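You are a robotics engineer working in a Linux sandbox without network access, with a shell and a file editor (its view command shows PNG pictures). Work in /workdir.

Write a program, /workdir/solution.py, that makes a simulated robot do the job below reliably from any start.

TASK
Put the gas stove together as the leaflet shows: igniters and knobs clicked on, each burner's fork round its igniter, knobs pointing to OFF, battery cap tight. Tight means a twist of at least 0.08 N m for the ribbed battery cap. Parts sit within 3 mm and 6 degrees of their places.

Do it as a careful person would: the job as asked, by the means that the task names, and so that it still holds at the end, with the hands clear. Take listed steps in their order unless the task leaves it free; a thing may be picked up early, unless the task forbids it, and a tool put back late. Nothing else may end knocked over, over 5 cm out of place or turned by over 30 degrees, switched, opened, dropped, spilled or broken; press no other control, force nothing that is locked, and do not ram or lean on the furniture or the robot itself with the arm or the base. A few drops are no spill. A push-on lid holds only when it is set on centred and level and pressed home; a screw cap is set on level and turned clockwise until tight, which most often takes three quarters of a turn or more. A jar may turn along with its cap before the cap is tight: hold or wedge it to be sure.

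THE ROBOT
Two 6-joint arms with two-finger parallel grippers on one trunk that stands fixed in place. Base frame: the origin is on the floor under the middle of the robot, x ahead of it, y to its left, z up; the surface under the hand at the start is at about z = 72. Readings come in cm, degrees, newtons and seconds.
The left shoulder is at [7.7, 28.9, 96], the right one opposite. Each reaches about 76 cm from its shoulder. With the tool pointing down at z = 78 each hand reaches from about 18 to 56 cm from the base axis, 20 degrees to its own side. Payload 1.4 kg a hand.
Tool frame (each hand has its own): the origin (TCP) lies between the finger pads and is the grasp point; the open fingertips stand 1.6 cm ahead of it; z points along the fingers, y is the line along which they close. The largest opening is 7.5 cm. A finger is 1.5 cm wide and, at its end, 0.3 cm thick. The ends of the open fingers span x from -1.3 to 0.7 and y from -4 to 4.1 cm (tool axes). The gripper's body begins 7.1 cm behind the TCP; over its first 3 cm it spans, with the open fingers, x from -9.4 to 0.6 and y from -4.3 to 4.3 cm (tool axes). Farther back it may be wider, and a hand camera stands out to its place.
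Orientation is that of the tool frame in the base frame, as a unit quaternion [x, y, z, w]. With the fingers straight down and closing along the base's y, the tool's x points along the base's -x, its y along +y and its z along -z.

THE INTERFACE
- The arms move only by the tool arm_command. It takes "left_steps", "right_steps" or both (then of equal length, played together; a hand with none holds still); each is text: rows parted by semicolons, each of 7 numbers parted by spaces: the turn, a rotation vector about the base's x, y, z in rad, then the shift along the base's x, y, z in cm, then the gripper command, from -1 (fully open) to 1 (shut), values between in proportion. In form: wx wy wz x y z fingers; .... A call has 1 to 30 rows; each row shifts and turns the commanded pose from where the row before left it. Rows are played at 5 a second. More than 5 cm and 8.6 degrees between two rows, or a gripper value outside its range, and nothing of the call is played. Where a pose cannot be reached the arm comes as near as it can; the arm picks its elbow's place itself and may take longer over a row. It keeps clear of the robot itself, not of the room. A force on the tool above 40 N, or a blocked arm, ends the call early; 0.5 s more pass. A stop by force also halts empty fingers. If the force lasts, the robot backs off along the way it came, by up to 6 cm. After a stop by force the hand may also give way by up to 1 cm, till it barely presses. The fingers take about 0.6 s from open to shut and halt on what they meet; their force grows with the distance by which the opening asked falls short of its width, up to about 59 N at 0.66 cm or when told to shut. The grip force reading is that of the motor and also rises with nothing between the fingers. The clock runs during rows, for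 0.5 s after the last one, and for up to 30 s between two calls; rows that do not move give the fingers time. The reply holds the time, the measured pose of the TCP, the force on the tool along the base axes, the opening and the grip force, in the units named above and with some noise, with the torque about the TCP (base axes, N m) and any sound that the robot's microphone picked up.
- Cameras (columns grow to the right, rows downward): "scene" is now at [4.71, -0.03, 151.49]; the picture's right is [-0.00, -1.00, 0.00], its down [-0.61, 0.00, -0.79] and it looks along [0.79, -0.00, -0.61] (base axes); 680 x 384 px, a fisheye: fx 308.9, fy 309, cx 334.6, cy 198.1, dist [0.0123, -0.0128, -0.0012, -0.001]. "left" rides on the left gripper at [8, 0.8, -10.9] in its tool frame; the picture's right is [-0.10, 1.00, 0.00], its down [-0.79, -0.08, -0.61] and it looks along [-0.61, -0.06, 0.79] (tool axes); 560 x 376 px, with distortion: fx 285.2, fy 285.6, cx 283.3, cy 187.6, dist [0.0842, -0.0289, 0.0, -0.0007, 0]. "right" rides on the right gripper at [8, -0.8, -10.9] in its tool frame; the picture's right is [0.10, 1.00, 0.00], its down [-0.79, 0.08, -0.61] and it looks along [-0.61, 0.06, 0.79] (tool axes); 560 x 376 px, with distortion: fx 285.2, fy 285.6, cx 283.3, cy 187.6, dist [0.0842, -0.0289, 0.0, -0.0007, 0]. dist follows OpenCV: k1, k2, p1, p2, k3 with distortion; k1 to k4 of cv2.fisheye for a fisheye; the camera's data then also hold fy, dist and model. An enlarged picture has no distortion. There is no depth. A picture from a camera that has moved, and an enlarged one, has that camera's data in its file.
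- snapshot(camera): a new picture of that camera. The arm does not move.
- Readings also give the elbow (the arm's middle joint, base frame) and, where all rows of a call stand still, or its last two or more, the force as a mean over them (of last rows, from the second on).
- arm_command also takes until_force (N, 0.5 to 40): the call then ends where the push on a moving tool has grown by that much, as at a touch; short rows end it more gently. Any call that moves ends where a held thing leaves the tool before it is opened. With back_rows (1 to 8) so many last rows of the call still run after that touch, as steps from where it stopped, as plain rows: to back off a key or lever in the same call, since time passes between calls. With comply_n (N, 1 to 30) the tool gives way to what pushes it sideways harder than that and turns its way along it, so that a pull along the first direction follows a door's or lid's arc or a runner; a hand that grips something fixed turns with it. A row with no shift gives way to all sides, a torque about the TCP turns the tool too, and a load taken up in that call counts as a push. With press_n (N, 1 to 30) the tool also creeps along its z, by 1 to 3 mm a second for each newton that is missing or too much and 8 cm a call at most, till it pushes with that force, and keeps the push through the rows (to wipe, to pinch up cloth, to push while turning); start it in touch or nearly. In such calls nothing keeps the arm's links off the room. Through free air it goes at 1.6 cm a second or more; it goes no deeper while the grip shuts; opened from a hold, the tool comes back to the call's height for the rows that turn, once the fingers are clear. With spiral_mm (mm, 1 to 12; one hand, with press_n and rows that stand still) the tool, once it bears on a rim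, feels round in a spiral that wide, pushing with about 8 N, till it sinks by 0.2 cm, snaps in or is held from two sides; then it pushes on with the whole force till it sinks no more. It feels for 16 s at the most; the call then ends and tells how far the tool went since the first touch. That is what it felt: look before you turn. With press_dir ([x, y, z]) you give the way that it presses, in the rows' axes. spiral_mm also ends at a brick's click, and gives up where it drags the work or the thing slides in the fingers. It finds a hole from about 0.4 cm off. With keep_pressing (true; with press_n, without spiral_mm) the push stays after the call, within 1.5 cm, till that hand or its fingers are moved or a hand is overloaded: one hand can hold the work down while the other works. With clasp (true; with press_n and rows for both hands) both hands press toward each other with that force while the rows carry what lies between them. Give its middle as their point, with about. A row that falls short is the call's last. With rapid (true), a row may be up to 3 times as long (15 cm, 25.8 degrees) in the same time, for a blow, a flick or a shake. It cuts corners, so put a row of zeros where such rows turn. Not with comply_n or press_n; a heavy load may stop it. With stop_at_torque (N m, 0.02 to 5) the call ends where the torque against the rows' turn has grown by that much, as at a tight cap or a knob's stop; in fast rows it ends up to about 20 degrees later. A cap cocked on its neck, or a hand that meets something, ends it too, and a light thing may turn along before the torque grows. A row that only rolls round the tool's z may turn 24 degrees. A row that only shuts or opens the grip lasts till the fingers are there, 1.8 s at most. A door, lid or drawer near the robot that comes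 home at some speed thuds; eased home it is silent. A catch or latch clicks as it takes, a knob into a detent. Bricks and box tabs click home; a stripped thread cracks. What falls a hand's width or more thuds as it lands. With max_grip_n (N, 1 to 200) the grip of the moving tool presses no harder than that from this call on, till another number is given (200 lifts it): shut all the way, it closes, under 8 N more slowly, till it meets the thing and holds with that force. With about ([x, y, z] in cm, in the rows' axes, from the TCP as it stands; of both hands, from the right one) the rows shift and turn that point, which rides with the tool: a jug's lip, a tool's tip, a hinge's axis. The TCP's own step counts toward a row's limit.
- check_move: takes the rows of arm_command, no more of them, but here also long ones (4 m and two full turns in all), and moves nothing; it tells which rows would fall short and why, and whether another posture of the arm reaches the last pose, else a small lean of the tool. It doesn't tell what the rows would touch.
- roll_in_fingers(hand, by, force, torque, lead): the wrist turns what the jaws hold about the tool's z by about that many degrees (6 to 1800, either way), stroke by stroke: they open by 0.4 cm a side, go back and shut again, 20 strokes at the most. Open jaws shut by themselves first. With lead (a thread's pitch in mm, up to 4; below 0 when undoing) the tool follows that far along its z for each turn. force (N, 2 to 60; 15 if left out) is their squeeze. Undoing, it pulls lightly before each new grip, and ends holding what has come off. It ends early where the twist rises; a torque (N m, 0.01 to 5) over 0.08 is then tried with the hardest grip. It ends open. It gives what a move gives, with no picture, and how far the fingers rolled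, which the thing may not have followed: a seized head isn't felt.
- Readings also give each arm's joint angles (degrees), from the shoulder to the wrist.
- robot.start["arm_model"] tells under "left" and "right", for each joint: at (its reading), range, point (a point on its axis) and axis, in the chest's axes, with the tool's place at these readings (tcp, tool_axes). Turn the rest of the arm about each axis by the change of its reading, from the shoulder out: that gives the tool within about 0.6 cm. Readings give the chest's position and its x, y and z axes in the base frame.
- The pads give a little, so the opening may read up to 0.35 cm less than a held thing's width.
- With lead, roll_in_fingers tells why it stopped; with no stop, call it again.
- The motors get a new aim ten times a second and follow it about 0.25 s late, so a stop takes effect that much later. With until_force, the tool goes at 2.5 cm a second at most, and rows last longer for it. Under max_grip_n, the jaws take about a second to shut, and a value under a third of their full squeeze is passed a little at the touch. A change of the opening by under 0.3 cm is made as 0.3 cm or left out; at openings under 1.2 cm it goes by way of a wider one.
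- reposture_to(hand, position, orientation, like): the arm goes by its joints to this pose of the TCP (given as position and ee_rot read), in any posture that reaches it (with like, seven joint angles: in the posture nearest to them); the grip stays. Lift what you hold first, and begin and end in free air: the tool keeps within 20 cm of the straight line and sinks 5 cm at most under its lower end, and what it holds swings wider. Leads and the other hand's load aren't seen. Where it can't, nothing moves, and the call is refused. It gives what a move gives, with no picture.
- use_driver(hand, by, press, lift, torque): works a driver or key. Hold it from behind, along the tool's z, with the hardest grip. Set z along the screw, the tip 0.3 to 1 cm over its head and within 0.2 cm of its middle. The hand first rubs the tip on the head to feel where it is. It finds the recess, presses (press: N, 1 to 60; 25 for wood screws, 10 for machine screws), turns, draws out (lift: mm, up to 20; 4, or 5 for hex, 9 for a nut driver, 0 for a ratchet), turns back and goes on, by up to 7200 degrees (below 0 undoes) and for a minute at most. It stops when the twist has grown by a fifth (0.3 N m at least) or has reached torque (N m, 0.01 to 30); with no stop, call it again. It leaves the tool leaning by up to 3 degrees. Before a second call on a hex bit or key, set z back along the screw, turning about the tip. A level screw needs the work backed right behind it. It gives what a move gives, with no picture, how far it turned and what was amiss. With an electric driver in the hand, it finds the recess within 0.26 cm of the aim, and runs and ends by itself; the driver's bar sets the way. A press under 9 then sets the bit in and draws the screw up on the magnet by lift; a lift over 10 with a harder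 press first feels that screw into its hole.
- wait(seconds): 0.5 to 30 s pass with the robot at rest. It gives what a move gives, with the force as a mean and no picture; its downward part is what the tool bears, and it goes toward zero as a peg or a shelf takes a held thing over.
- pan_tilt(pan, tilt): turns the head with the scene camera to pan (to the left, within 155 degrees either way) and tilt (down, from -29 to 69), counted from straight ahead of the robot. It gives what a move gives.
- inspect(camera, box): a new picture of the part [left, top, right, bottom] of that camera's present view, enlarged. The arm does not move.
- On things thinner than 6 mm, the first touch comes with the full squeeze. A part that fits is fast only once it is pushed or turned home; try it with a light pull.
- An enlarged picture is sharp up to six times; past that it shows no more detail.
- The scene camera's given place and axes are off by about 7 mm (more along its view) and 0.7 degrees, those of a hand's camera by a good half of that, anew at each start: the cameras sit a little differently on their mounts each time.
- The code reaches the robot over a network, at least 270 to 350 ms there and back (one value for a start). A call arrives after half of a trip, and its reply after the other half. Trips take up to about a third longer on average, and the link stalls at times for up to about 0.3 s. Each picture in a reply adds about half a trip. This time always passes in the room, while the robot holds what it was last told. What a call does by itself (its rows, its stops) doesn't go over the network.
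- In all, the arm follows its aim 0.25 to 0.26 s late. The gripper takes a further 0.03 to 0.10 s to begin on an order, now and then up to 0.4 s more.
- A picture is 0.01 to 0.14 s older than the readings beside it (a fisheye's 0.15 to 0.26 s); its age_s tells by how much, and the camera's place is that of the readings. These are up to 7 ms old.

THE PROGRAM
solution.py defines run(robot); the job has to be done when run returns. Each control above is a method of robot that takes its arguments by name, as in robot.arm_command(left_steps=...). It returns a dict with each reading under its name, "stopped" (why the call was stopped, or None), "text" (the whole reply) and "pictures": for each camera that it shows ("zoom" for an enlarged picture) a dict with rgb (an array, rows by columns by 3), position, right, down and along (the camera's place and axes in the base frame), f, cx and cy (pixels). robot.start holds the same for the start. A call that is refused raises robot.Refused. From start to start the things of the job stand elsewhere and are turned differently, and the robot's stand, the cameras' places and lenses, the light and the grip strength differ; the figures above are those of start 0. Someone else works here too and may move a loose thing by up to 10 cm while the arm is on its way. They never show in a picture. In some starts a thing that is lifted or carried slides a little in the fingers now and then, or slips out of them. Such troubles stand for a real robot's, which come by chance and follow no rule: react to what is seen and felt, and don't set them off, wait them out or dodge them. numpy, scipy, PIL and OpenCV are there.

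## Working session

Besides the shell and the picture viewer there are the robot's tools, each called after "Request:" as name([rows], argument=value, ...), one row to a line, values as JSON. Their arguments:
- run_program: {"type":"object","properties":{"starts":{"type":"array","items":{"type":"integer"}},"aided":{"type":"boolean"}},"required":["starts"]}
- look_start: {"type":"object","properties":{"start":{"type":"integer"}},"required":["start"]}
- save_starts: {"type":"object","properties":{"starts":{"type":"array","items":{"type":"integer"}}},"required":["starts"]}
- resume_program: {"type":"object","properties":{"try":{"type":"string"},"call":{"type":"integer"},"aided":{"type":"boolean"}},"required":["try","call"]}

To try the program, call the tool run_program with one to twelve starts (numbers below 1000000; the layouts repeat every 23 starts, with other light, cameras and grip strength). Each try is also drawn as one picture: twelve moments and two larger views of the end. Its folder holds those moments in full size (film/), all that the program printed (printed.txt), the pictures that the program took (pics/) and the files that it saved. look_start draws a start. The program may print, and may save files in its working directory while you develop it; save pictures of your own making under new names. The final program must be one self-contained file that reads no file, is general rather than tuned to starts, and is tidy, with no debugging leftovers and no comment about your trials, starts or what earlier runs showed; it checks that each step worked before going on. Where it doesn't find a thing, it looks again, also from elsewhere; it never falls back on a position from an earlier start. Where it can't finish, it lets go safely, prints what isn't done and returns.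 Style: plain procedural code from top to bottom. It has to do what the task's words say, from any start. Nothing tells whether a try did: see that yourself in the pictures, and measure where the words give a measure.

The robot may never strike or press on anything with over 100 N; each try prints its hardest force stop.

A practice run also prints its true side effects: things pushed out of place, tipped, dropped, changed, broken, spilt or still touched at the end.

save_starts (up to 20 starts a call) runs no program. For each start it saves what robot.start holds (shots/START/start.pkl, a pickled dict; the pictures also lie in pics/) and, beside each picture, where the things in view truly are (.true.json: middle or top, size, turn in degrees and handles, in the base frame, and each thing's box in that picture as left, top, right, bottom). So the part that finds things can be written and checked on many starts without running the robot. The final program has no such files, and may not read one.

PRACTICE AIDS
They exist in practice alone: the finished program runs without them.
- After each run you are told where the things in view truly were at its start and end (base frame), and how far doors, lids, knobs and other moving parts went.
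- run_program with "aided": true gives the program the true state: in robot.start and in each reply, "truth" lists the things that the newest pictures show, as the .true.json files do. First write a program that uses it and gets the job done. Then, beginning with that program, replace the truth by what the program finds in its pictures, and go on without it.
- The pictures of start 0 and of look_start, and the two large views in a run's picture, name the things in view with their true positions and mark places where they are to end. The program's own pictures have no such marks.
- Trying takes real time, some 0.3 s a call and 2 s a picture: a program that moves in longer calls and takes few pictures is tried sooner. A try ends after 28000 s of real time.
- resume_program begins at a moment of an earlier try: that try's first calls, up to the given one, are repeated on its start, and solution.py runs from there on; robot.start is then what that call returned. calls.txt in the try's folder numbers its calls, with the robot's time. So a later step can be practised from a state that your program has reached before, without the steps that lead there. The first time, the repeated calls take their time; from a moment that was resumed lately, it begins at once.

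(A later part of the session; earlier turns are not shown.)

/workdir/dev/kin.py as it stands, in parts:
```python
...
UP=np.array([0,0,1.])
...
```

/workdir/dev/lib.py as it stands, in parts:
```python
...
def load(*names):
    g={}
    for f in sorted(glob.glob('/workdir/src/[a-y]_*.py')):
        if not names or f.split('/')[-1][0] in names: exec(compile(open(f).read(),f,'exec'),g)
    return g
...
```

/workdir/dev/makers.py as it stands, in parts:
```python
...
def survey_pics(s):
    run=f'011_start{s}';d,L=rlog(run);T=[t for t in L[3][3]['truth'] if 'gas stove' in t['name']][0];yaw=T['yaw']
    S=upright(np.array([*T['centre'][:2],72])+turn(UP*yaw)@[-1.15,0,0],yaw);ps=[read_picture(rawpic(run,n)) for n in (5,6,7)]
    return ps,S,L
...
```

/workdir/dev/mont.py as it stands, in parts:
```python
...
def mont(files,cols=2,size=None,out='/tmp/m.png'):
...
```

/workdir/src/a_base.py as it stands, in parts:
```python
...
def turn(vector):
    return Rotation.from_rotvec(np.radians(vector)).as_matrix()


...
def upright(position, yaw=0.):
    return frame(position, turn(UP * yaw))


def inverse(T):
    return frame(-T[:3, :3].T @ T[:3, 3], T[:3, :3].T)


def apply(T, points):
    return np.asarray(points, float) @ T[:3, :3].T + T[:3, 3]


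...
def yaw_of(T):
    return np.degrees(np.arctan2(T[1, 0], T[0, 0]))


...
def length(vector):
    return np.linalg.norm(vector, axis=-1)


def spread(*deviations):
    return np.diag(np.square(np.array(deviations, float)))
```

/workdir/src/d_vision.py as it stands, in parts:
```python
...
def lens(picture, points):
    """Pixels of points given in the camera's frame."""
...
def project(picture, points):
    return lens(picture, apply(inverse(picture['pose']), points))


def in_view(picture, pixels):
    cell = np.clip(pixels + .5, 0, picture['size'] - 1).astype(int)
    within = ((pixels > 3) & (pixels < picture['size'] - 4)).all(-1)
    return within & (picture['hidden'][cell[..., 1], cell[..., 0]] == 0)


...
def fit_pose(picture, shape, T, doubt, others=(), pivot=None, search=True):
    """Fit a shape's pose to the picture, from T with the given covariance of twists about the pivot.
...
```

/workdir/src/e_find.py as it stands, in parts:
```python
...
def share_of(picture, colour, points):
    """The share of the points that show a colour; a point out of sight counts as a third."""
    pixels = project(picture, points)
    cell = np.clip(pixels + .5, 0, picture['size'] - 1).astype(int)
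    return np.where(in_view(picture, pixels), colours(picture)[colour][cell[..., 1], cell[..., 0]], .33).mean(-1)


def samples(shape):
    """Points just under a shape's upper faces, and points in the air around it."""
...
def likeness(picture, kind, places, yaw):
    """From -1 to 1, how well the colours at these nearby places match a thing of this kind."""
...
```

```bash
cd /workdir; cat src/e_find.py dev/kin.py dev/explib.py dev/lib.py dev/t5.py
```

```text
# ---------------------------------------------------------------- finding things

def colours(picture):
    """Masks of the table, and of light, black and brass things, judged against the table's own colour."""
    if 'colours' not in picture:
        rgb = picture['rgb'] + 2
        green = (rgb[..., 1] > 1.1 * rgb[..., 0]) & (rgb[..., 1] > 1.05 * rgb[..., 2])
        red, light, blue = np.log(rgb / np.median(rgb[green] if green.any() else rgb[0], 0)).transpose(2, 0, 1)
        black, tinted = light < -.8, red - light > .11
        brass = tinted & (blue - red < -.55)
        picture['colours'] = dict(table=~black & ~tinted, black=black & ~brass, brass=brass, light=tinted & ~black & ~brass)
    return picture['colours']


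def share_of(picture, colour, points):
    """The share of the points that show a colour; a point out of sight counts as a third."""
    pixels = project(picture, points)
    cell = np.clip(pixels + .5, 0, picture['size'] - 1).astype(int)
    return np.where(in_view(picture, pixels), colours(picture)[colour][cell[..., 1], cell[..., 0]], .33).mean(-1)


def samples(shape):
    """Points just under a shape's upper faces, and points in the air around it."""
    if 'body' not in shape:
        reach = shape['radius'] + 1.4
        points = np.random.default_rng(0).uniform((-reach, -reach, 0), (reach, reach, shape['height']), (60000, 3))
        solid = inside(shape, points)
        shape['body'] = points[solid & ~inside(shape, points + UP * .2) & (points[:, 2] > .4 * shape['height'])][:70]
        beside = [inside(shape, points + .7 * np.array([np.cos(a), np.sin(a), 0])) for a in np.arange(8) * np.pi / 4]
        shape['air'] = points[~solid & np.any(beside, 0)][:200]
    return shape['body'], shape['air']


def likeness(picture, kind, places, yaw):
    """From -1 to 1, how well the colours at these nearby places match a thing of this kind."""
    shape, R = SHAPES[kind], turn(UP * yaw)
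    body, air = samples(shape)
    eye = (picture['pose'][:3, 3] - places.mean(0)) @ R
    air = air[~blocked(shape, air, eye) & ~blocked(shape, air, eye, -1)]
    return (share_of(picture, shape['colour'], places[:, None] + body @ R.T)
            + share_of(picture, 'table', places[:, None] + air @ R.T) - 1)


def table_grid(middle, reach, step):
    x, y = np.meshgrid(np.arange(-reach, reach, step), np.arange(-reach, reach, step))
    return np.c_[middle[0] + x.ravel(), middle[1] + y.ravel(), np.full(x.size, TABLE)]


def pointer_contrast(picture, T):
    """How much brighter a knob's fin is on the side where its pointer should be."""
    line = np.array([(0, y, 2.6) for y in (-1.3, -.9, -.5, .5, .9, 1.3)])
    cell = np.clip(project(picture, apply(T, line)) + .5, 0, picture['size'] - 1).astype(int)
    brightness = picture['rgb'][cell[:, 1], cell[:, 0], 1]
    return np.log((brightness[:3].mean() + 5) / (brightness[3:].mean() + 5))


def refine(picture, kind, place, yaw):
    """The pose of a thing that stands on the table near a place, and how sure that is."""
    shape, results = SHAPES[kind], []
    for extra in {'knob': (0, 180)}.get(kind, (0,)):
        T, share, _ = fit_pose(picture, shape, upright(place, yaw + extra), spread(.2, .2, 12, .3, .3, .1))
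        results.append((share + (.2 * np.sign(pointer_contrast(picture, T)) - .2 if kind == 'knob' else 0), T))
    return max(results, key=lambda result: result[0])


def sightings(picture, kind, grid):
    """Likely poses of things of a kind on the table, each with its merit."""
    shape, found = SHAPES[kind], []
    step = {'rack': 6, 'pan support': 15}.get(kind, 30)
    for yaw in np.arange(0, 180 if kind == 'knob' else shape['period'] or 1, step):
        body = samples(shape)[0][:10] @ turn(UP * yaw).T
        places = grid[share_of(picture, shape['colour'], grid[:, None] + body) > .55]
        places = places[share_of(picture, 'table', places[:, None] + samples(shape)[1][:16] @ turn(UP * yaw).T) > .2]
        cells = np.round(places[:, :2] / (.14 * (picture['pose'][2, 3] - TABLE))) @ (1, 1000)
        for cell in np.unique(cells):
            near = places[cells == cell]
            found += [(merit, place, yaw) for merit, place in zip(likeness(picture, kind, near, yaw), near) if merit > .4]
    chosen = []
    for merit, place, yaw in sorted(found, key=lambda item: -item[0]):
        if len(chosen) < 4 and all(length(place - other[:3, 3]) > shape['radius'] for _, other in chosen):
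            share, T = refine(picture, kind, place, yaw)
            chosen.append((share + likeness(picture, kind, T[None, :3, 3], yaw_of(T))[0], T))
    return chosen


def find_things(pictures, wanted, grid):
    """Poses of the wanted kinds (a list, with repeats) among the grid's places, the surest first."""
    found = []
    for picture in pictures:
        places = grid[in_view(picture, project(picture, grid))]
        found += [(merit, kind, T) for kind in set(wanted) for merit, T in sightings(picture, kind, places)]
    things, wanted = [], list(wanted)
    for merit, kind, T in sorted(found, key=lambda item: -item[0]):
        free = all(length(T[:3, 3] - thing['pose'][:3, 3]) > 2.5 for thing in things)
        note('sighting', kind, merit, T[:3, 3], yaw_of(T), free and kind in wanted, level=2)  # dev
        if merit > 1.1 and kind in wanted and free:
            wanted.remove(kind)
            things.append(dict(kind=kind, pose=T))
    return things


def find_stove(picture):
    """The stove's rough pose: a light top with two dark wells, and free table in front and at the sides."""
    top = [(x, y, TOP) for x in (-18.5, 0, 18.5) for y in (-11.5, -4, 3.7, 11.5)] + [(x, -4, TOP) for x in (-10, 10)]
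    floor = [(x + a, BURNER_Y + b, 3) for x in (-10, 10) for a, b in ((-3, 1), (3, 1), (-2, 3.5), (2, 3.5))]
    around = [(x, y, TOP) for x in (-22.5, 22.5) for y in (-8, 0, 10)] + [(x, -14.5, 0) for x in (-18, -14, 14, 18)]
    grid, best = table_grid((50, 0), 80, 1.), (-1, None)
    grid = grid[share_of(picture, 'light', grid[:, None] + np.array(top)[5:7]) > .4]
    for yaw in range(-150, -29, 5):
        merit = sum(share_of(picture, colour, grid[:, None] + np.array(points) @ turn(UP * yaw).T)
                    for colour, points in (('light', top), ('black', floor), ('table', around))) / 3
        if len(grid) and merit.max() > best[0]:
            best = merit.max(), upright(grid[merit > merit.max() - .01].mean(0), yaw)
    return best


import numpy as np
from scipy.spatial.transform import Rotation as Rot
UP=np.array([0,0,1.])
SIDE={'left':1,'right':-1}
L1,L2,L3,BEND=26.4,25.225,7.4,13.77
WRIST=np.array([-4.4,0,-16.63])
LOW=np.array([-148,-88,2,-88,2,-118.]);HIGH=np.array([173,118,175,88,178,118.])
def rot(axis,deg): return Rot.from_rotvec(np.radians(deg)*np.asarray(axis,float)).as_matrix()
def tool(yaw,tilt,side=0):
    return rot(UP,yaw)@rot([1,0,0],side)@rot([0,1,0],-tilt)@np.diag([-1.,1,-1])
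def fk(h,q):
    s=SIDE[h];az=np.radians(-s*q[0]);e=np.array([np.cos(az),np.sin(az),0]);n=np.cross(UP,e)
    d=lambda a:np.sin(np.radians(a))*e+np.cos(np.radians(a))*UP
    W=np.array([6,30*s,96.])+2*e+L1*d(q[1])+L2*d(q[1]+q[2]-BEND)+L3*d(q[1]+q[2]+q[3])
    u=d(q[1]+q[2]+q[3]);x0=np.cross(n,u)
    R=rot(x0,-s*(q[4]-90))@np.column_stack([x0,n,u])@rot(UP,-s*q[5])
    return W-R@WRIST,R
def ik(h,p,R):
    s=SIDE[h];W=p+R@WRIST-np.array([6,30*s,96.]);az=np.arctan2(W[1],W[0])
    e=np.array([np.cos(az),np.sin(az),0]);n=np.cross(UP,e);z=R[:,2]
    a3=np.arctan2(z@e,z[2])%(2*np.pi);u=np.sin(a3)*e+np.cos(a3)*UP
    q5=90+s*np.degrees(np.arcsin(np.clip(z@n,-1,1)));x0=np.cross(n,u)
    q6=-s*np.degrees(np.arctan2(R[:,0]@np.cross(z,x0),R[:,0]@x0))
    Q=W-L3*u-2*e;r,hh=Q@e,Q[2];D=np.hypot(r,hh);spare=L1+L2-D
    b=np.arccos(np.clip((D*D-L1**2-L2**2)/(2*L1*L2),-1,1))
    a1=np.arctan2(r,hh)-np.arctan2(L2*np.sin(b),L1+L2*np.cos(b))
    q2,q3=np.degrees(a1),np.degrees(b)+BEND
    return np.array([-s*np.degrees(az),q2,q3,np.degrees(a3)-q2-q3,q5,q6]),spare
def jac(h,q):
    p,R=fk(h,q);J=np.zeros((6,6))
    for j in range(6):
        p2,R2=fk(h,q+1e-3*np.eye(6)[j]);J[:3,j]=(p2-p)/np.radians(1e-3);J[3:,j]=Rot.from_matrix(R2@R.T).as_rotvec()/np.radians(1e-3)
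    return J
import pickle,time
G={}
def setup(robot):
    G['robot']=robot;G['log']=[];G['r']=robot.start;G['cmd']={};G['grip']={};G['n']=0
    for h in SIDE:
        G['cmd'][h]=pose(h);G['grip'][h]=-1
def call(name,**k):
    r=getattr(G['robot'],name)(**k);G['n']+=1
    G['log'].append((G['n'],name,k,{a:b for a,b in r.items() if a!='pictures'},{h:G['cmd'][h] for h in SIDE}))
    if 'left_position' in r: G['r']=r
    if r.get('pictures'):
        import cv2
        for c in r['pictures'].values():
            cv2.imwrite('c%03d.png'%G['n'],c['rgb'][...,::-1]);G['log'][-1][3]['cam']={a:b for a,b in c.items() if a!='rgb'};G['log'][-1][3]['state']={a:b for a,b in G['r'].items() if a!='pictures'}
    return r
def save(): pickle.dump(G['log'],open('log.pkl','wb'))
def pose(h): return np.array(G['r'][h+'_position']),Rot.from_quat(G['r'][h+'_ee_rot']).as_matrix()
def extra(r): return ' | '.join(l for l in r['text'].split('\n') if not any(l.startswith(a) for a in ('clock','left_','right_','chest','head','left joints','right joints')))
def show(h,tag=''):
    p,R=pose(h);c,C=G['cmd'][h];r=G['r']
    print(G['n'],tag,'t',r['clock'],'p',p,'p-c',(p-c).round(2),'rot',np.degrees(Rot.from_matrix(R@C.T).as_rotvec()).round(1),'F',r[h+'_wrist_force'],'T',r[h+'_wrist_torque'],'w',r[h+'_width'],r[h+'_grasp_force'],r['stopped'] or '',extra(r))
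def rows(h,p,R,grip,step=3,turn=7,hold=0):
    c,C=G['cmd'][h];w=Rot.from_matrix(R@C.T).as_rotvec();d=p-c
    n=max(1,int(np.ceil(max(np.linalg.norm(d)/step,np.degrees(np.linalg.norm(w))/turn))))
    return [np.r_[w/n,d/n,grip]]*n+[np.r_[np.zeros(6),grip]]*hold
def fmt(rs): return ';'.join(' '.join('%.5f'%v for v in r) for r in rs)
def go(h,p=None,R=None,grip=None,step=3,turn=7,hold=0,**k):
    c,C=G['cmd'][h];p=c if p is None else np.array(p,float);R=C if R is None else R
    if grip is not None:G['grip'][h]=grip
    rs=rows(h,p,R,G['grip'][h],step,turn,hold);G['cmd'][h]=(p,R)
    for i in range(0,len(rs),30): r=call('arm_command',**{h+'_steps':fmt(rs[i:i+30])},**k)
    return r
def goq(h,q,grip=None):
    q0=ik(h,*G['cmd'][h])[0];q=np.array(q,float);rs=[]
    if grip is not None:G['grip'][h]=grip
    for n in range(1,200):
        ps=[G['cmd'][h]]+[fk(h,q0+(q-q0)*(i+1)/n) for i in range(n)]
        rs=[np.r_[Rot.from_matrix(b[1]@a[1].T).as_rotvec(),b[0]-a[0],G['grip'][h]] for a,b in zip(ps,ps[1:])]
        if max(max(np.linalg.norm(r[:3])/.14,np.linalg.norm(r[3:6])/4) for r in rs)<1:break
    G['cmd'][h]=ps[-1]
    for i in range(0,len(rs),30): r=call('arm_command',**{h+'_steps':fmt(rs[i:i+30])})
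    return r
def park(h): return goq(h,[-SIDE[h]*SIDE[h]*85,0,97,82,90,0])
def campose(h):
    p,R=pose(h);s=SIDE[h]
    return p+R@np.array([8,.8*s,-10.9]),R@np.array([[-.1*s,1,0],[-.79,-.08*s,-.61],[-.61,-.06*s,.79]]).T
def zoom(h,X,size):
    import cv2
    if h=='scene':
        c=G['scene'];o=c['position'];M=np.array([c['right'],c['down'],c['along']]).T;v=M.T@(np.array(X)-o)
        uv=cv2.fisheye.projectPoints(v[None,None],np.zeros(3),np.zeros(3),np.array([[c['f'],0,c['cx']],[0,c['fy'],c['cy']],[0,0,1]]),c['dist'])[0].ravel();W,H=680,384
    else:
        o,M=campose(h);v=M.T@(np.array(X)-o);c=G['robot'].start['pictures'][h]
        uv=cv2.projectPoints(v[None],np.zeros(3),np.zeros(3),np.array([[c['f'],0,c['cx']],[0,c['fy'],c['cy']],[0,0,1]]),c['dist'])[0].ravel();W,H=560,376
    u=np.clip(uv[0],size/2,W-size/2);v=np.clip(uv[1],size/2,H-size/2)
    return call('inspect',camera=h,box=[int(u-size/2),int(v-size/2),int(u+size/2),int(v+size/2)])['pictures']['zoom']
def head(pan,tilt):
    call('pan_tilt',pan=pan,tilt=tilt);G['scene']=call('snapshot',camera='scene')['pictures']['scene']
def radial(h,X): return np.degrees(np.arctan2(X[1]-30*SIDE[h],X[0]-6))

def movej(h,p,R,grip=None):
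    q,sp=ik(h,np.array(p,float),R)
    if sp<0 or (q<LOW).any() or (q>HIGH).any(): print('UNREACHABLE',h,p,q.round(),sp)
    return goq(h,q,grip)
def look(h,X,tilt,dist,ray=20,dyaw=0):
    X=np.array(X,float);R=tool(radial(h,X)+dyaw,tilt)
    d=R@np.array([-np.sin(np.radians(ray)),0,np.cos(np.radians(ray))])
    p=X-d*dist-R@np.array([8,.8*SIDE[h],-10.9])
    return p,R
import glob,pickle,json,sys,time
def load(*names):
    g={}
    for f in sorted(glob.glob('/workdir/src/[a-y]_*.py')):
        if not names or f.split('/')[-1][0] in names: exec(compile(open(f).read(),f,'exec'),g)
    return g
import cv2,numpy as np
from mont import mont
_L={}
def rlog(run):
    if run not in _L:
        d=glob.glob(f'/workdir/runs/{run:03d}_*' if isinstance(run,int) else f'/workdir/runs/{run}')[0];_L[run]=(d,pickle.load(open(d+'/log.pkl','rb')))
    return _L[run]
def rawpic(run,n):
    d,L=rlog(run);c=dict(L[n-1][3]['cam']);c['rgb']=cv2.imread(f'{d}/c{n:03d}.png')[...,::-1].copy();c['state']=L[n-1][3]['state'];c['which']=L[n-1][2]['camera'];return c
def overlay(g,pic,items,k=2,box=None,gam=.75):
    im=(255*(np.clip(pic['rgb'][...,::-1],0,255)/255.)**gam).astype('uint8').copy();allp=[]
    for it in items:
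        P=g['visible_edges'](pic,it[0],it[1],it[2] if len(it)>2 else ())[0];u=g['project'](pic,P);allp.append(u[g['in_view'](pic,u)])
    u=np.vstack(allp) if allp else np.zeros((0,2));x0=y0=0
    if box and len(u):
        c=(u.min(0)+u.max(0))/2;s=int((u.max(0)-u.min(0)).max()*.6+8);x0,y0=int(c[0])-s,int(c[1])-s
        im=cv2.copyMakeBorder(im,900,900,900,900,0)[y0+900:y0+900+2*s,x0+900:x0+900+2*s];k=box/(2*s)
    im=cv2.resize(im,None,fx=k,fy=k,interpolation=cv2.INTER_CUBIC)
    for a in u: cv2.circle(im,tuple(((a-(x0,y0)+.5)*k-.5).round().astype(int).tolist()),1,(255,0,255),-1)
    return im
def dimfit(g,maker,par,free,views,prior={},reaches=(5,4,3,2.5,2.5),sig=.15):
    """views: [pic,T,doubt,others]; joint fit of dims and poses"""
    ap,tw,pr,inv=g['apply'],g['twist'],g['project'],g['inverse'];par0=dict(par);T0=[v[1] for v in views];nf=len(free);x=np.zeros(nf+6*len(views));x[:nf]=[par[k] for k in free]
    ob=g['blocked'];orr=g['raster']
    def alled(sh,eye):
        g['blocked']=lambda s,p,e,sense=1:np.zeros(len(p),bool);r=g['edges'](sh,eye);g['blocked']=ob;return r
    for reach in reaches:
        pp={**par,**dict(zip(free,x))};sh=maker(**pp);g['raster']=lambda p:None;shs=[maker(**{**pp,f:pp[f]+1e-6}) for f in free];g['raster']=orr;Js=[];rs=[]
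        for k,(pic,_,doubt,oth) in enumerate(views):
            piv=ap(T0[k],[0,0,sh['height']/2]);xs=x[nf+6*k:nf+6*k+6];T=tw(xs,piv)@T0[k];eye=ap(inv(T),pic['pose'][:3,3]);P,D=alled(sh,eye)
            V=ap(inv(T),g['visible_edges'](pic,sh,T,oth)[0]);vis=(np.abs(P[:,None]-V[None]).sum(2).min(1)<1e-6)
            uv,nv=g['normals'](pic,ap(T,P),D@T[:3,:3].T);z=np.clip(pic['focus'][0]/600,1,1.6);off,ok=g['find_edges'](pic,uv,nv,reach*z);ok&=vis
            J=np.zeros((ok.sum(),len(x)))
            for j,s in enumerate(shs):
                P2=alled(s,eye)[0]
                if len(P2)==len(P): J[:,j]=((pr(pic,ap(T,P2))-uv)*nv).sum(1)[ok]/1e-6
            for j in range(6): J[:,nf+6*k+j]=((pr(pic,ap(tw(xs+1e-4*np.eye(6)[j],piv)@T0[k],P))-uv)*nv).sum(1)[ok]/1e-4
            Js.append(J/z);rs.append(-off[ok]/z)
        J=np.vstack(Js);r0=np.concatenate(rs);dx=np.zeros(len(x));W=np.zeros((len(x),len(x)));m=np.zeros(len(x))
        for j,f in enumerate(free): m[j],s=prior.get(f,(par0[f],sig));W[j,j]=1/s**2
        for k,v in enumerate(views): W[nf+6*k:nf+6*k+6,nf+6*k:nf+6*k+6]=np.linalg.inv(v[2])
        for it in range(5):
            r=r0+J@dx;w=1/(1+(r/(reach*.25))**2);A=J.T@(J*w[:,None])+W;dx-=np.linalg.solve(A,J.T@(w*r)+W@(x+dx-m))
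        x+=dx
    par.update({f:float(v) for f,v in zip(free,x)});sd=np.sqrt(np.diag(np.linalg.inv(A)));sh=maker(**par)
    for k,v in enumerate(views): v[1]=tw(x[nf+6*k:nf+6*k+6],ap(T0[k],[0,0,sh['height']/2]))@T0[k]
    print('  rms',[round(float(np.median(np.abs(a))*1.48),2) if len(a) else None for a in rs][:14],' '.join('%s=%.3f(%.0f)'%(f,par[f],sd[j]*1000) for j,f in enumerate(free)))
    return x[nf:].reshape(-1,6)
from lib import *
import makers
g=load('a','b','c','d','e');globals().update({k:v for k,v in g.items() if not k.startswith('__')})
N=[]
g['note']=lambda *a,level=0:N.append(a)
ALL=['rack','battery cap']+2*['drip ring','bezel','knob','pan support']+[s+k for s in('large ','small ') for k in('burner head','flame ring','burner cap')]
for s in map(int,sys.argv[1:]):
    ps,S,L=makers.survey_pics(s);t=time.time();w=read_picture(rawpic(f'011_start{s}',4));m,T=find_stove(w);T2,q,_=fit_pose(ps[1],SHAPES['stove'],T,spread(.8,.8,3,1.2,1.2,1))
    S=upright([*T2[:2,3],72],yaw_of(T2));E=S@inverse(T2)
    for p in ps:p['pose']=E@p['pose']
    N.clear();th=find_things(ps,ALL,table_grid(S[:3,3],70,.45));t=time.time()-t
    print(s,'stove',round(m,2),round(q,2),(T[:3,3]-T2[:3,3]).round(1),'n',len(th),'t',round(t,1),'min ok',[(a[1],round(a[2],2)) for a in N if a[5] and a[2]>1.1][-2:],'best other',[(a[1],round(a[2],2),a[3].round()) for a in N if all(length(a[3]-x['pose'][:3,3])>2.5 or x['kind']!=a[1] for x in th)][:3])
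    print('    ',[(x['kind'],x['pose'][:2,3].round(1).tolist(),round(min(length(x['pose'][:2,3]-(6,y)) for y in(30,-30)),1),round(wrap(yaw_of(x['pose'])-yaw_of(S)))) for x in th if x['kind'] in('knob','battery cap')])
```

View /workdir/start0/pics/000_scene.png

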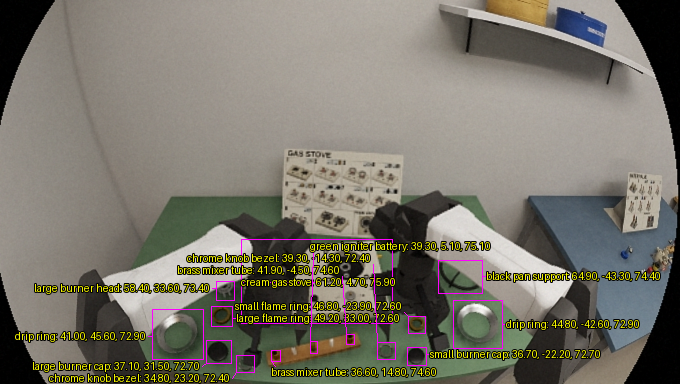

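```bash
cd /workdir; cat dev/makers.py | tail -30; cat dev/mont.py; ls runs/011_start0 runs/005_start0 | head -120; ls shots/0 shots/0/pics; cat shots/0/pics/000_scene.true.json | head -c 3000
```

```text
        L+=[((s*ft,a[0],a[1]),(s*ft,b[0],b[1]),0) for a,b in zip(P,P[1:])]+[((-ft,s*fl,h),(ft,s*fl,h),0)]
    return make_shape('black',1.8,2.6,[(0,0),(r,0),(r,hb),(0,hb)],[([(-fl,.5),(-fl,h),(fl,h),(fl,.5)],ft,90,0)],R_((r,0,0),(r,hb,0)),R_((r,0,hb)),L,period=180)
def bcap(r,rt,z1,h=2.6):
    return make_shape('black',1.4,2.6,[(0,0),(r,0),(r,z1),(rt,h),(0,h)],rings=R_((r,0,0),(r,z1,0),(rt,h,0)),walls=R_((r,0,z1)))
def tube(r,ri,h=4.):
    return make_shape('brass',.9,h,[(ri,0),(r,0),(r,h),(ri,h)],rings=R_((r,h,-1),(ri,h,0),(r,0,1)),walls=R_((r,0,h)))
def battery(r,zc,h):
    return make_shape('brass',.7,5,[(0,0),(r,0),(r,h),(0,h)],rings=R_((r,h,0),(r,zc,1),(r,0,1)),walls=R_((r,0,h)))
def survey_pics(s):
    run=f'011_start{s}';d,L=rlog(run);T=[t for t in L[3][3]['truth'] if 'gas stove' in t['name']][0];yaw=T['yaw']
    S=upright(np.array([*T['centre'][:2],72])+turn(UP*yaw)@[-1.15,0,0],yaw);ps=[read_picture(rawpic(run,n)) for n in (5,6,7)]
    return ps,S,L
def plate_lines(P,half,yaw,closed=False):
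    R=turn(UP*yaw);L=[((a[0],s*half,a[1]),(b[0],s*half,b[1])) for a,b in zip(P,P[1:]) for s in (1,-1)]+[((a,-half,z),(a,half,z)) for a,z in P[1:-1]]
    return [(R@a,R@b,0) for a,b in L]
def knob(r,hb,fl,ft,sw,sl,z1,z2,s0,h=2.6):
    P=[(-fl,hb),(-fl,h),(fl,h),(fl,hb)];L=plate_lines(P,ft,90)
    for s in (sw,-sw): L+=[((s,-sl,h+.01),(s,-s0,h+.01),None),((s,-fl-.03,z1),(s,-fl-.03,z2),None)]
    L+=[((-sw,-s0,h+.01),(sw,-s0,h+.01),None)]
    return make_shape('black',1.8,2.6,[(0,0),(r,0),(r,hb),(0,hb)],[([(-fl,.5),(-fl,h),(fl,h),(fl,.5)],ft,90,0)],R_((r,0,0),(r,hb,0)),R_((r,0,hb)),L,period=360)
def support(ro,ri,z0,z1,pi,pt,za,zb,po,pn,fr,fo=7.849,h=4.9):
    P=[(po,z1),(po,h),(pi,h),(pi,za),(pn,zb),(pn,z1)];L=[];pl=[];W=[];Rg=R_((ro,z0,0),(ro,z1,0),(ri,z0,0),(ri,z1,0))
    for y in (45,135,225,315):
        L+=plate_lines(P,pt,y);pl+=[(P,pt,y,0),([(fo-.3,0),(fo+.3,0),(fo+.3,z1),(fo-.3,z1)],.3,y,0)];x,v=fo*np.cos(np.radians(y)),fo*np.sin(np.radians(y));W.append((x,v,fr,.3,z0))
    return make_shape('black',6.5,4.9,[(ri,z0),(ro,z0),(ro,z1),(ri,z1)],pl,Rg,W,L,period=90)
def igniter(r,z1,rt,z2,z0=.8,rp=.28,h=4.8):
    return make_shape('white',.5,h,[(0,0),(rp,0),(rp,z0),(r,z0),(r,z1),(rt,z2),(.1,z2),(.1,h),(0,h)],rings=R_((r,z0,1),(rt,z2,-1)),walls=R_((r,z0,z1),(.09,z2+.1,h)))
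def rack(a,b,h):
    P=[(-a,-b),(a,-b),(a,b),(-a,b),(-a,-b)]
    return make_shape('brass',11,1.8,plates=[([(-a,0),(a,0),(a,h),(-a,h)],b,0,0)],lines=[((*p,z),(*q,z),s) for p,q in zip(P,P[1:]) for z,s in ((0,1),(h,-1))],period=180)
import sys,cv2,numpy as np,glob
def mont(files,cols=2,size=None,out='/tmp/m.png'):
    ims=[cv2.imread(f) if isinstance(f,str) else f for f in files]
    if size: ims=[cv2.resize(i,(size,int(size*i.shape[0]/i.shape[1])),interpolation=cv2.INTER_AREA) for i in ims]
    H=max(i.shape[0] for i in ims);W=max(i.shape[1] for i in ims)
    M=np.zeros((H*((len(ims)+cols-1)//cols),W*cols,3),np.uint8)
    for k,i in enumerate(ims):
        y,x=k//cols*H,k%cols*W;M[y:y+i.shape[0],x:x+i.shape[1]]=i
        if isinstance(files[k],str): cv2.putText(M,files[k].split('/')[-1][:-4],(x+4,y+16),0,.5,(0,255,255),1)
    cv2.imwrite(out,M)
if __name__=='__main__':
    run,cols,size=sys.argv[1],int(sys.argv[2]),int(sys.argv[3])
    d=glob.glob(f'/workdir/runs/{int(run):03d}_*')[0]
    mont([f'{d}/c{int(n):03d}.png' for n in sys.argv[4:]],cols,size)
runs/005_start0:
c004.png
c007.png
c010.png
c013.png
c017.png
c018.png
c021.png
c022.png
c025.png
c026.png
c029.png
c030.png
c033.png
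c034.png
c037.png
c038.png
c041.png
c042.png
c045.png
c046.png
c049.png
c050.png
c053.png
c054.png
c057.png
c058.png
c061.png
c062.png
c065.png
c066.png
c069.png
c070.png
c075.png
c076.png
c079.png
c080.png
c083.png
c084.png
c087.png
c088.png
c091.png
c092.png
c095.png
c096.png
c099.png
c100.png
c103.png
c104.png
c107.png
c108.png
calls.txt
film
film.png
log.pkl
pics
printed.txt
solution.py

runs/011_start0:
c004.png
c005.png
c006.png
c007.png
calls.txt
film
film.png
log.pkl
pics
printed.txt
solution.py
shots/0:
pics
start.pkl

shots/0/pics:
000_left.json
000_left.png
000_left.true.json
000_right.json
000_right.png
000_right.true.json
000_scene.json
000_scene.png
000_scene.true.json
{"time_s": 0.0, "things": [{"name": "cream gas stove", "centre": [61.2, 4.7, 75.9], "size": [43.3, 26.0, 7.9], "yaw": -85.0, "tilt": 0, "foot_top_z": [72.0, 79.9], "box": [241, 239, 392, 323]}, {"name": "brass mixer tube", "centre": [36.6, 14.8, 74.6], "size": [1.8, 1.8, 4.0], "yaw": -75.0, "tilt": 0, "foot_top_z": [72.6, 76.6], "box": [271, 350, 280, 361]}, {"name": "drip ring", "centre": [41.0, 45.6, 72.9], "size": [13.6, 13.6, 1.8], "yaw": -88.0, "tilt": 0, "foot_top_z": [72.0, 73.8], "box": [152, 309, 203, 359]}, {"name": "large burner head", "centre": [58.4, 33.6, 73.4], "size": [5.8, 7.2, 2.8], "yaw": -64.0, "tilt": 0, "foot_top_z": [72.0, 74.8], "box": [216, 281, 234, 300]}, {"name": "large flame ring", "centre": [49.2, 33.0, 72.6], "size": [5.7, 5.7, 1.3], "yaw": -89.0, "tilt": 0, "foot_top_z": [72.0, 73.3], "box": [211, 306, 232, 326]}, {"name": "large burner cap", "centre": [37.1, 31.5, 72.7], "size": [5.9, 5.9, 1.5], "yaw": -92.0, "tilt": 0, "foot_top_z": [72.0, 73.5], "box": [206, 340, 231, 363]}, {"name": "black pan support", "centre": [62.6, 52.5, 74.4], "size": [16.6, 16.6, 4.9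], "yaw": -97.0, "tilt": 0, "foot_top_z": [72.0, 76.9]}, {"name": "chrome knob bezel", "centre": [34.8, 23.2, 72.4], "size": [4.6, 4.6, 0.8], "yaw": -78.0, "tilt": 0, "foot_top_z": [72.0, 72.8], "box": [236, 355, 254, 372]}, {"name": "brass mixer tube", "centre": [41.9, -4.5, 74.6], "size": [1.8, 1.8, 4.0], "yaw": -75.0, "tilt": 0, "foot_top_z": [72.6, 76.6], "box": [346, 334, 354, 344]}, {"name": "drip ring", "centre": [44.8, -42.6, 72.9], "size": [13.6, 13.6, 1.8], "yaw": -107.0, "tilt": 0, "foot_top_z": [72.0, 73.8], "box": [453, 300, 502, 348]}, {"name": "small burner head", "centre": [56.9, -28.3, 73.4], "size": [4.6, 6.0, 2.8], "yaw": -82.0, "tilt": 0, "foot_top_z": [72.0, 74.8]}, {"name": "small flame ring", "centre": [46.8, -23.9, 72.6], "size": [4.5, 4.5, 1.3], "yaw": -99.0, "tilt": 0, "foot_top_z": [72.0, 73.3], "box": [408, 316, 425, 333]}, {"name": "small burner cap", "centre": [36.7, -22.2, 72.7], "size": [4.7, 4.7, 1.5], "yaw": -84.0, "tilt": 0, "foot_top_z": [72.0, 73.5], "box": [407, 347, 426, 365]}, {"name": "black pan support", "centre": [64.9, -43.3, 74.4], "size": [16.6, 16.6, 4.9], "yaw": -92.0, "tilt": 0, "foot_top_z": [72.0, 76.9], "box": [438, 260, 482, 293]}, {"name": "chrome knob bezel", "centre": [39.3, -14.3, 72.4], "size": [4.6, 4.6, 0.8], "yaw": -102.0, "tilt": 0, "foot_top_z": [72.0, 72.8], "box": [377, 342, 395, 359]}, {"name": "green igniter battery", "centre": [39.3, 5.1, 75.1], "size": [1.4, 1.4, 5.0], "yaw": -75.0, "tilt": 0, "foot_top_z": [72.6, 77.6], "box": [310, 341, 317, 353]}]}
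```

```bash
cd /workdir/dev; python -c "
from mont import mont
mont(['../runs/011_start0/c00%d.png'%n for n in (5,6,7)]+['../runs/011_start3/c00%d.png'%n for n in (5,6,7)],3,466)"; cat e7.py | head -40; cat e8.py | head -60
```

```text
def run(robot):
    setup(robot)
    T=[t for t in robot.start['truth'] if 'gas stove' in t['name']]
    for h in SIDE: park(h)
    if not T:
        head(0,50);T=[t for t in G['log'][-1][3]['truth'] if 'gas stove' in t['name']]
    c=np.array(T[0]['centre']);Rs=rot(UP,T[0]['yaw']);c[2]=73
    head(float(np.degrees(np.arctan2(c[1],c[0]))),52)
    for u in (-38,0,38): zoom('scene',c+Rs@[u,-5,0],190)
    save()
def jq(h): return np.delete(np.array(G['r'][h+'_joint angles']),2)
def qcall(seq,**k):
    a={}
    for h,qs in seq.items():
        rs=[]
        for q in qs:
            p,R=fk(h,q);c,C=G['cmd'][h];rs.append(np.r_[Rot.from_matrix(R@C.T).as_rotvec(),p-c,G['grip'][h]]);G['cmd'][h]=(p,R)
        a[h+'_steps']=fmt(rs)
    return call('arm_command',**a,**k)
def run(robot):
    setup(robot);rg=np.random.default_rng(1);q0={}
    for h,X,t in (('left',[58,22,86],22),('right',[60,-10,87],33)):
        R=tool(radial(h,X),t);movej(h,X,R);q0[h]=ik(h,np.array(X,float),R)[0];print(h,q0[h].round(1),ik(h,np.array(X,float),R)[1],np.degrees(np.linalg.solve(jac(h,q0[h]),[0,0,-1,0,0,0])).round(2))
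    out=[];band=np.array([.5,1.9,1.45,1.1,.8,.6])
    for sg in ([1,1,1,-1,1,1],[-1,1,-1,1,-1,-1]):
        sg=np.array(sg)
        for m,n in ((1,1),(1,3),(2,2),(2,5),(3,3)):
            E={h:[] for h in SIDE}
            for i in range(12):
                B=sg*(2*band+m*np.array([.6,1,1,1,.6,.6]));seq={}
                for h in SIDE:
                    q=q0[h]+rg.uniform(-.4,.4,6);nb=max(n,2)
                    seq[h]=[q-B/2,q-B,q-B,q-B]+([q-B*.5] if n==1 else [])+[q-B*(1-(j+1)/n) for j in range(n)]
                qcall(seq)
                for h in SIDE: E[h].append(seq[h][-1]-ik(h,*pose(h))[0])
            for h in SIDE: print(sg,m,n,h,np.mean(E[h][1:],0).round(2),np.std(E[h][1:],0).round(2),G['r']['stopped'])
    save()
```

View /tmp/m.png

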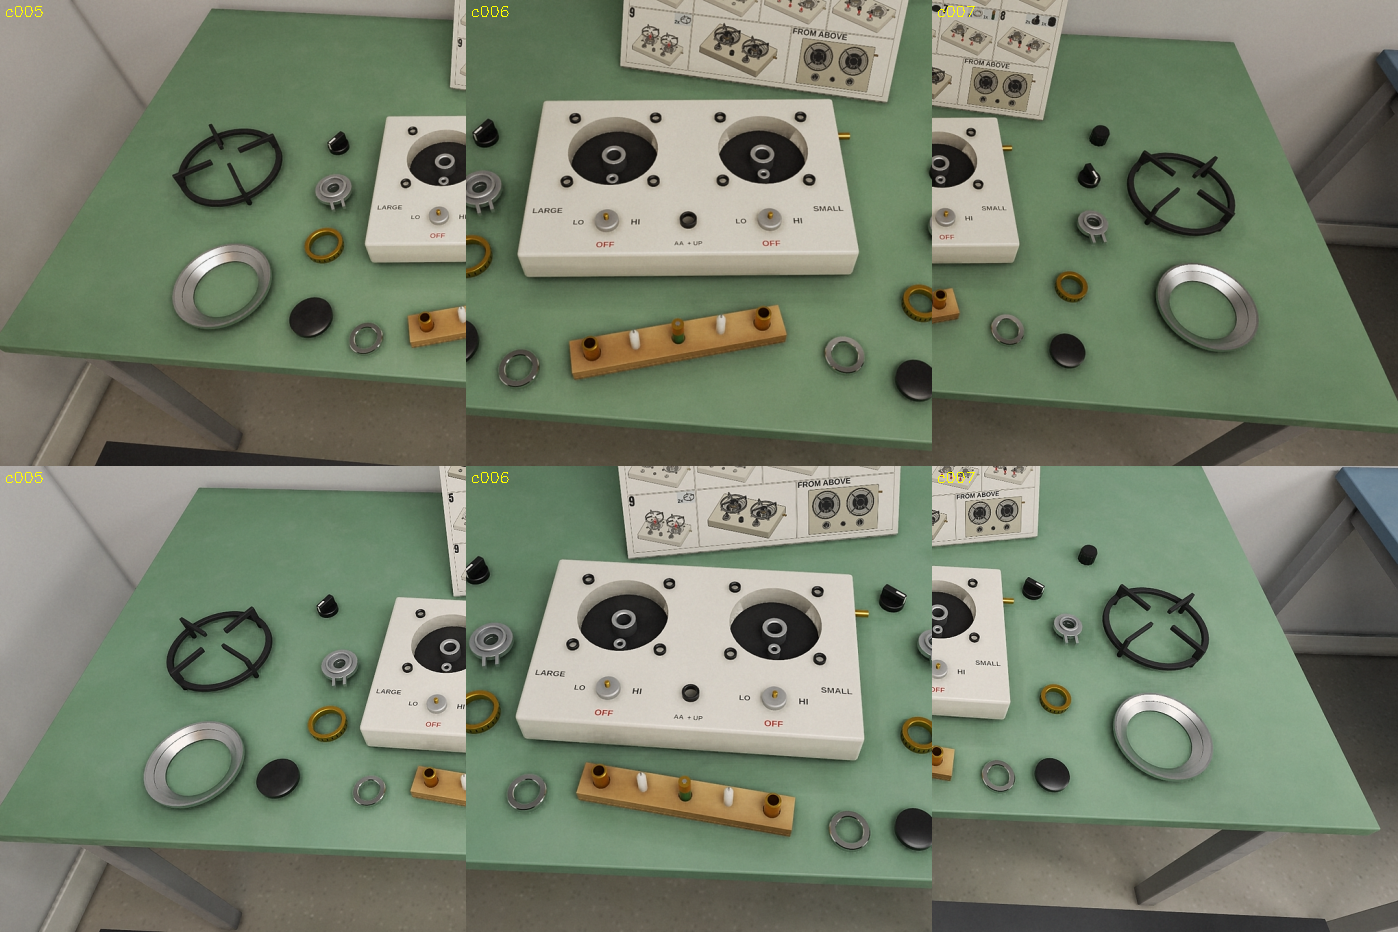

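```bash
cd /workdir; python - <<'E'
import re
s=open('src/e_find.py').read()
a=s.index('def pointer_contrast');b=s.index('def find_stove')
new='''def hide(picture, points, margin):
    """Leave out the part of a picture that lies within these points' outline."""
    points = apply(inverse(picture['pose']), points)
    if (points[:, 2] > 1).sum() > 2:
        hull = cv2.convexHull(np.clip(lens(picture, points[points[:, 2] > 1]), -9000, 9000).astype(np.int32))
        cv2.fillPoly(picture['hidden'], [hull], 1)
        cv2.polylines(picture['hidden'], [hull], True, 1, 2 * margin)
        picture.pop('edges', None)


def pointer_contrast(picture, T):
    """How much brighter a knob's fin is on the side where its pointer should be."""
    line = np.array([(0, y, 2.6) for y in (-1.3, -.9, -.5, .5, .9, 1.3)])
    cell = np.clip(project(picture, apply(T, line)) + .5, 0, picture['size'] - 1).astype(int)
    brightness = picture['rgb'][cell[:, 1], cell[:, 0], 1]
    return np.log((brightness[:3].mean() + 5) / (brightness[3:].mean() + 5))


def knob_yaw(picture, place):
    """Where a knob's white pointer lies, or None if there is no such pointer."""
    yaws = np.arange(0, 360, 10)
    tries = [upright(place + (x, y, 0), yaw) for yaw in yaws for x in (-.25, 0, .25) for y in (-.25, 0, .25)]
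    marks = np.array([(x, y, 2.6) for x, y in ((0, -1.3), (0, -.85), (0, -.4), (0, .5), (0, .9), (0, 1.3))])
    cell = np.clip(project(picture, np.array([apply(T, marks) for T in tries])) + .5, 0, picture['size'] - 1).astype(int)
    red = np.log(picture['rgb'][cell[..., 1], cell[..., 0], 0] + 5)
    contrast = red[:, :3].mean(1) + red[:, :3].min(1) - 2 * red[:, 3:].mean(1)
    return tries[contrast.argmax()], contrast.max() / 2


def sightings(picture, kind, grid, count):
    """Likely poses of things of a kind on the table, each with its merit."""
    shape, found = SHAPES[kind], []
    step = {'rack': 6, 'pan support': 15}.get(kind, 30)
    for yaw in np.arange(0, 180 if kind == 'knob' else shape['period'] or 1, step):
        body, air = (points @ turn(UP * yaw).T for points in samples(shape))
        places = grid[share_of(picture, shape['colour'], grid[:, None] + body[:3]) > .3]
        places = places[share_of(picture, shape['colour'], places[:, None] + body[:12]) > .5]
        places = places[share_of(picture, 'table', places[:, None] + air[:16]) > .2]
        cells = np.round(places[:, :2] / (.14 * (picture['pose'][2, 3] - TABLE))) @ (1, 1000)
        for cell in np.unique(cells):
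            near = places[cells == cell]
            found += [(merit, place, yaw) for merit, place in zip(likeness(picture, kind, near, yaw), near) if merit > .4]
    chosen = []
    for merit, place, yaw in sorted(found, key=lambda item: -item[0]):
        if len(chosen) < count and all(length(place - other[:3, 3]) > shape['radius'] for _, other in chosen):
            T = knob_yaw(picture, place)[0] if kind == 'knob' else upright(place, yaw)
            T, share, _ = fit_pose(picture, shape, T, spread(.2, .2, 12, .3, .3, .1))
            merit = share + likeness(picture, kind, T[None, :3, 3], yaw_of(T))[0]
            if kind == 'knob':
                merit += np.clip(pointer_contrast(picture, T) - .9, -.6, .3)
            chosen.append((merit, T))
    return chosen


def find_things(pictures, wanted, grid):
    """Poses of the wanted kinds (a list, with repeats) among the grid's places. Big things are found first
    and then left out of the pictures, so that no piece of them passes for a small thing."""
    things, wanted = [], list(wanted)
    for least, most in ((4, 99), (2, 4), (0, 2)):
        kinds = {kind for kind in wanted if least < SHAPES[kind]['radius'] <= most}
        found = []
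        for picture in pictures:
            places = grid[in_view(picture, project(picture, grid))]
            found += [(merit, kind, T) for kind in kinds
                      for merit, T in sightings(picture, kind, places, wanted.count(kind) + 1 + (most < 5))]
        for merit, kind, T in sorted(found, key=lambda item: -item[0]):
            free = all(length(T[:3, 3] - thing['pose'][:3, 3]) > 2.5 for thing in things)
            note('sighting', kind, merit, T[:3, 3], yaw_of(T), free and kind in wanted, level=2)  # dev
            if merit > 1.1 and kind in wanted and free:
                wanted.remove(kind)
                things.append(dict(kind=kind, pose=T))
                for picture in pictures:
                    hide(picture, apply(T, SHAPES[kind]['points']), 1)
    return things


'''
open('src/e_find.py','w').write(s[:a]+new+s[b:])
E
cd dev; time python t5.py 0 1 2 3 4 5 6 7 8 10
```

```text
0 stove 1.0 0.99 [ 1.6  0.4 -0.9] n 16 t 22.8 min ok [('knob', np.float64(1.51)), ('knob', np.float64(1.35))] best other [('drip ring', np.float64(0.62), array([107., -59.,  72.])), ('small burner head', np.float64(1.28), array([ 39., -14.,  72.])), ('large burner cap', np.float64(1.22), array([ 37., -21.,  72.]))]
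     [('battery cap', [77.4, -31.8], np.float64(71.5), 81), ('knob', [68.3, -29.0], np.float64(62.3), 82), ('knob', [69.0, 36.0], np.float64(63.2), -62)]
1 stove 1.0 1.0 [-0.1  0.2  0.6] n 15 t 22.1 min ok [('battery cap', np.float64(1.94)), ('knob', np.float64(1.23))] best other [('drip ring', np.float64(0.57), array([110.,  23.,  72.])), ('drip ring', np.float64(0.52), array([107., -60.,  72.])), ('drip ring', np.float64(0.51), array([110.,  35.,  72.]))]
     [('battery cap', [65.1, -24.5], np.float64(59.4), 93), ('knob', [61.9, 32.1], np.float64(56.0), 57)]
2 stove 1.0 1.0 [-0.6  0.7  0.1] n 15 t 21.7 min ok [('battery cap', np.float64(1.92)), ('knob', np.float64(1.39))] best other [('drip ring', np.float64(0.53), array([102., -46.,  72.])), ('bezel', np.float64(1.29), array([ 57., -11.,  72.])), ('small burner head', np.float64(1.21), array([35., -1., 72.]))]
     [('battery cap', [76.9, -18.1], np.float64(71.9), 86), ('knob', [65.5, 47.1], np.float64(61.9), -80)]
3 stove 1.0 1.0 [ 0.2  0.4 -0.4] n 16 t 23.0 min ok [('knob', np.float64(1.86)), ('knob', np.float64(1.4))] best other [('drip ring', np.float64(0.63), array([106.,  24.,  72.])), ('small burner head', np.float64(1.21), array([ 34., -15.,  72.])), ('small burner head', np.float64(1.2), array([37., 22., 72.]))]
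     [('battery cap', [76.9, -34.6], np.float64(71.0), 86), ('knob', [68.5, -23.7], np.float64(62.9), 49), ('knob', [71.8, 37.2], np.float64(66.2), -111)]
4 stove 1.0 0.99 [-0.5  0.7  0.2] n 15 t 24.3 min ok [('battery cap', np.float64(1.91)), ('knob', np.float64(1.47))] best other [('drip ring', np.float64(0.69), array([107.,  35.,  72.])), ('drip ring', np.float64(0.53), array([107., -58.,  72.])), ('bezel', np.float64(1.25), array([ 59., -21.,  72.]))]
     [('battery cap', [76.4, -25.9], np.float64(70.5), 90), ('knob', [69.9, 37.0], np.float64(64.3), -61)]
5 stove 1.0 0.99 [ 2.   0.5 -0.2] n 16 t 25.1 min ok [('knob', np.float64(1.48)), ('knob', np.float64(1.4))] best other [('drip ring', np.float64(0.65), array([107.,  26.,  72.])), ('drip ring', np.float64(0.53), array([106., -61.,  72.])), ('drip ring', np.float64(0.44), array([109.,  33.,  72.]))]
     [('battery cap', [75.7, -35.8], np.float64(69.9), 90), ('knob', [74.6, 28.4], np.float64(68.6), -79), ('knob', [69.0, -23.5], np.float64(63.4), 82)]
6 stove 0.97 0.99 [ 1.1  0.7 -1. ] n 15 t 23.7 min ok [('battery cap', np.float64(1.95)), ('knob', np.float64(1.86))] best other [('drip ring', np.float64(0.55), array([107.,  28.,  72.])), ('drip ring', np.float64(0.5), array([110.,  35.,  72.])), ('small burner head', np.float64(1.27), array([ 38., -19.,  72.]))]
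     [('battery cap', [76.8, -28.8], np.float64(70.8), 95), ('knob', [68.0, 32.6], np.float64(62.1), -29)]
7 stove 1.0 1.0 [ 0.6  0.6 -0.3] n 15 t 24.1 min ok [('battery cap', np.float64(1.94)), ('knob', np.float64(1.18))] best other [('drip ring', np.float64(0.51), array([109.,  45.,  72.])), ('large burner cap', np.float64(1.25), array([ 35., -22.,  72.])), ('small burner head', np.float64(1.21), array([ 36., -13.,  72.]))]
     [('battery cap', [74.0, -27.7], np.float64(68.0), 91), ('knob', [66.7, -26.0], np.float64(60.9), 156)]
8 stove 1.0 1.0 [ 2.3  0.3 -1.6] n 16 t 23.5 min ok [('knob', np.float64(1.45)), ('knob', np.float64(1.38))] best other [('drip ring', np.float64(0.56), array([105., -58.,  72.])), ('small burner head', np.float64(1.28), array([36., 25., 72.])), ('small burner head', np.float64(1.26), array([36., 25., 72.]))]
     [('battery cap', [76.8, -32.2], np.float64(70.9), 84), ('knob', [65.0, -20.4], np.float64(59.8), 73), ('knob', [71.2, 36.6], np.float64(65.5), -143)]
10 stove 0.89 0.99 [ 1.7  0.7 -1.8] n 9 t 23.5 min ok [('battery cap', np.float64(1.92)), ('knob', np.float64(1.4))] best other [('small burner head', np.float64(1.44), array([21., 58., 72.])), ('small burner head', np.float64(1.4), array([21., 58., 72.])), ('bezel', np.float64(1.25), array([46., 10., 72.]))]
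     [('battery cap', [62.5, 2.9], np.float64(62.6), 94), ('knob', [61.2, 8.8], np.float64(59.1), 178)]
real	3m54.843s
user	4m0.706s
sys	0m2.230s
```

```bash
cd /workdir/dev; cat > t6.py <<'E'
from lib import *
import makers
g=load('a','b','c','d','e');globals().update({k:v for k,v in g.items() if not k.startswith('__')})
ims=[]
for s in (0,1,2,3,4,5,6,7,8):
    ps,S,L=makers.survey_pics(s)
    tr={}
    for l in L:
        for t in l[3].get('truth',[]):
            if ('knob' in t['name'] and 'bezel' not in t['name']): tr[tuple(t['centre'])]=t
    if s==0: print([(t['name'],t['centre']) for t in L[-1][3].get('truth',[])])
    for c,t in tr.items():
        for p in (ps[0],ps[2]):
            u=project(p,np.array(c))
            if in_view(p,u):
                im=cv2.getRectSubPix(p['rgb'][...,::-1].copy(),(70,70),tuple(u));im=cv2.resize(im,(210,210),interpolation=cv2.INTER_CUBIC);im=(255*(np.clip(im,0,255)/255)**.7).astype('uint8');cv2.putText(im,'%d %s'%(s,t['yaw']),(3,14),0,.5,(0,255,255));ims.append(im)
print(len(ims))
if ims: mont(ims,6)
E
python t6.py
```

```text
[('cream gas stove', [61.2, 4.7, 75.9]), ('brass mixer tube', [36.6, 14.8, 74.6]), ('drip ring', [41.0, 45.6, 72.9]), ('large burner head', [58.4, 33.6, 73.4]), ('large flame ring', [49.2, 33.0, 72.6]), ('large burner cap', [37.1, 31.5, 72.7]), ('black pan support', [62.6, 52.5, 74.4]), ('chrome knob bezel', [34.8, 23.2, 72.4]), ('brass mixer tube', [41.9, -4.5, 74.6]), ('drip ring', [44.8, -42.6, 72.9]), ('small burner head', [56.9, -28.3, 73.4]), ('small flame ring', [46.8, -23.9, 72.6]), ('small burner cap', [36.7, -22.2, 72.7]), ('black pan support', [64.9, -43.3, 74.4]), ('chrome knob bezel', [39.3, -14.3, 72.4]), ('green igniter battery', [39.3, 5.1, 75.1])]
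0
```

```bash
cd /workdir/dev; cat > t6.py <<'E'
from lib import *
import makers
g=load('a','b','c','d','e');globals().update({k:v for k,v in g.items() if not k.startswith('__')})
ims=[]
for s in (0,1,2,4,6,7):
    ps,S,L=makers.survey_pics(s)
    for p,x in ((ps[0],-27),(ps[2],29)):
        u=project(p,apply(S,[x,8,1]))
        im=cv2.getRectSubPix(p['rgb'][...,::-1].copy(),(115,170),tuple(u));im=cv2.resize(im,(230,340),interpolation=cv2.INTER_CUBIC);im=(255*(np.clip(im,0,255)/255)**.7).astype('uint8');cv2.putText(im,'%d'%(s),(3,14),0,.5,(0,255,255));ims.append(im)
mont(ims,6)
E
python t6.py
```

```text
(no output)
```

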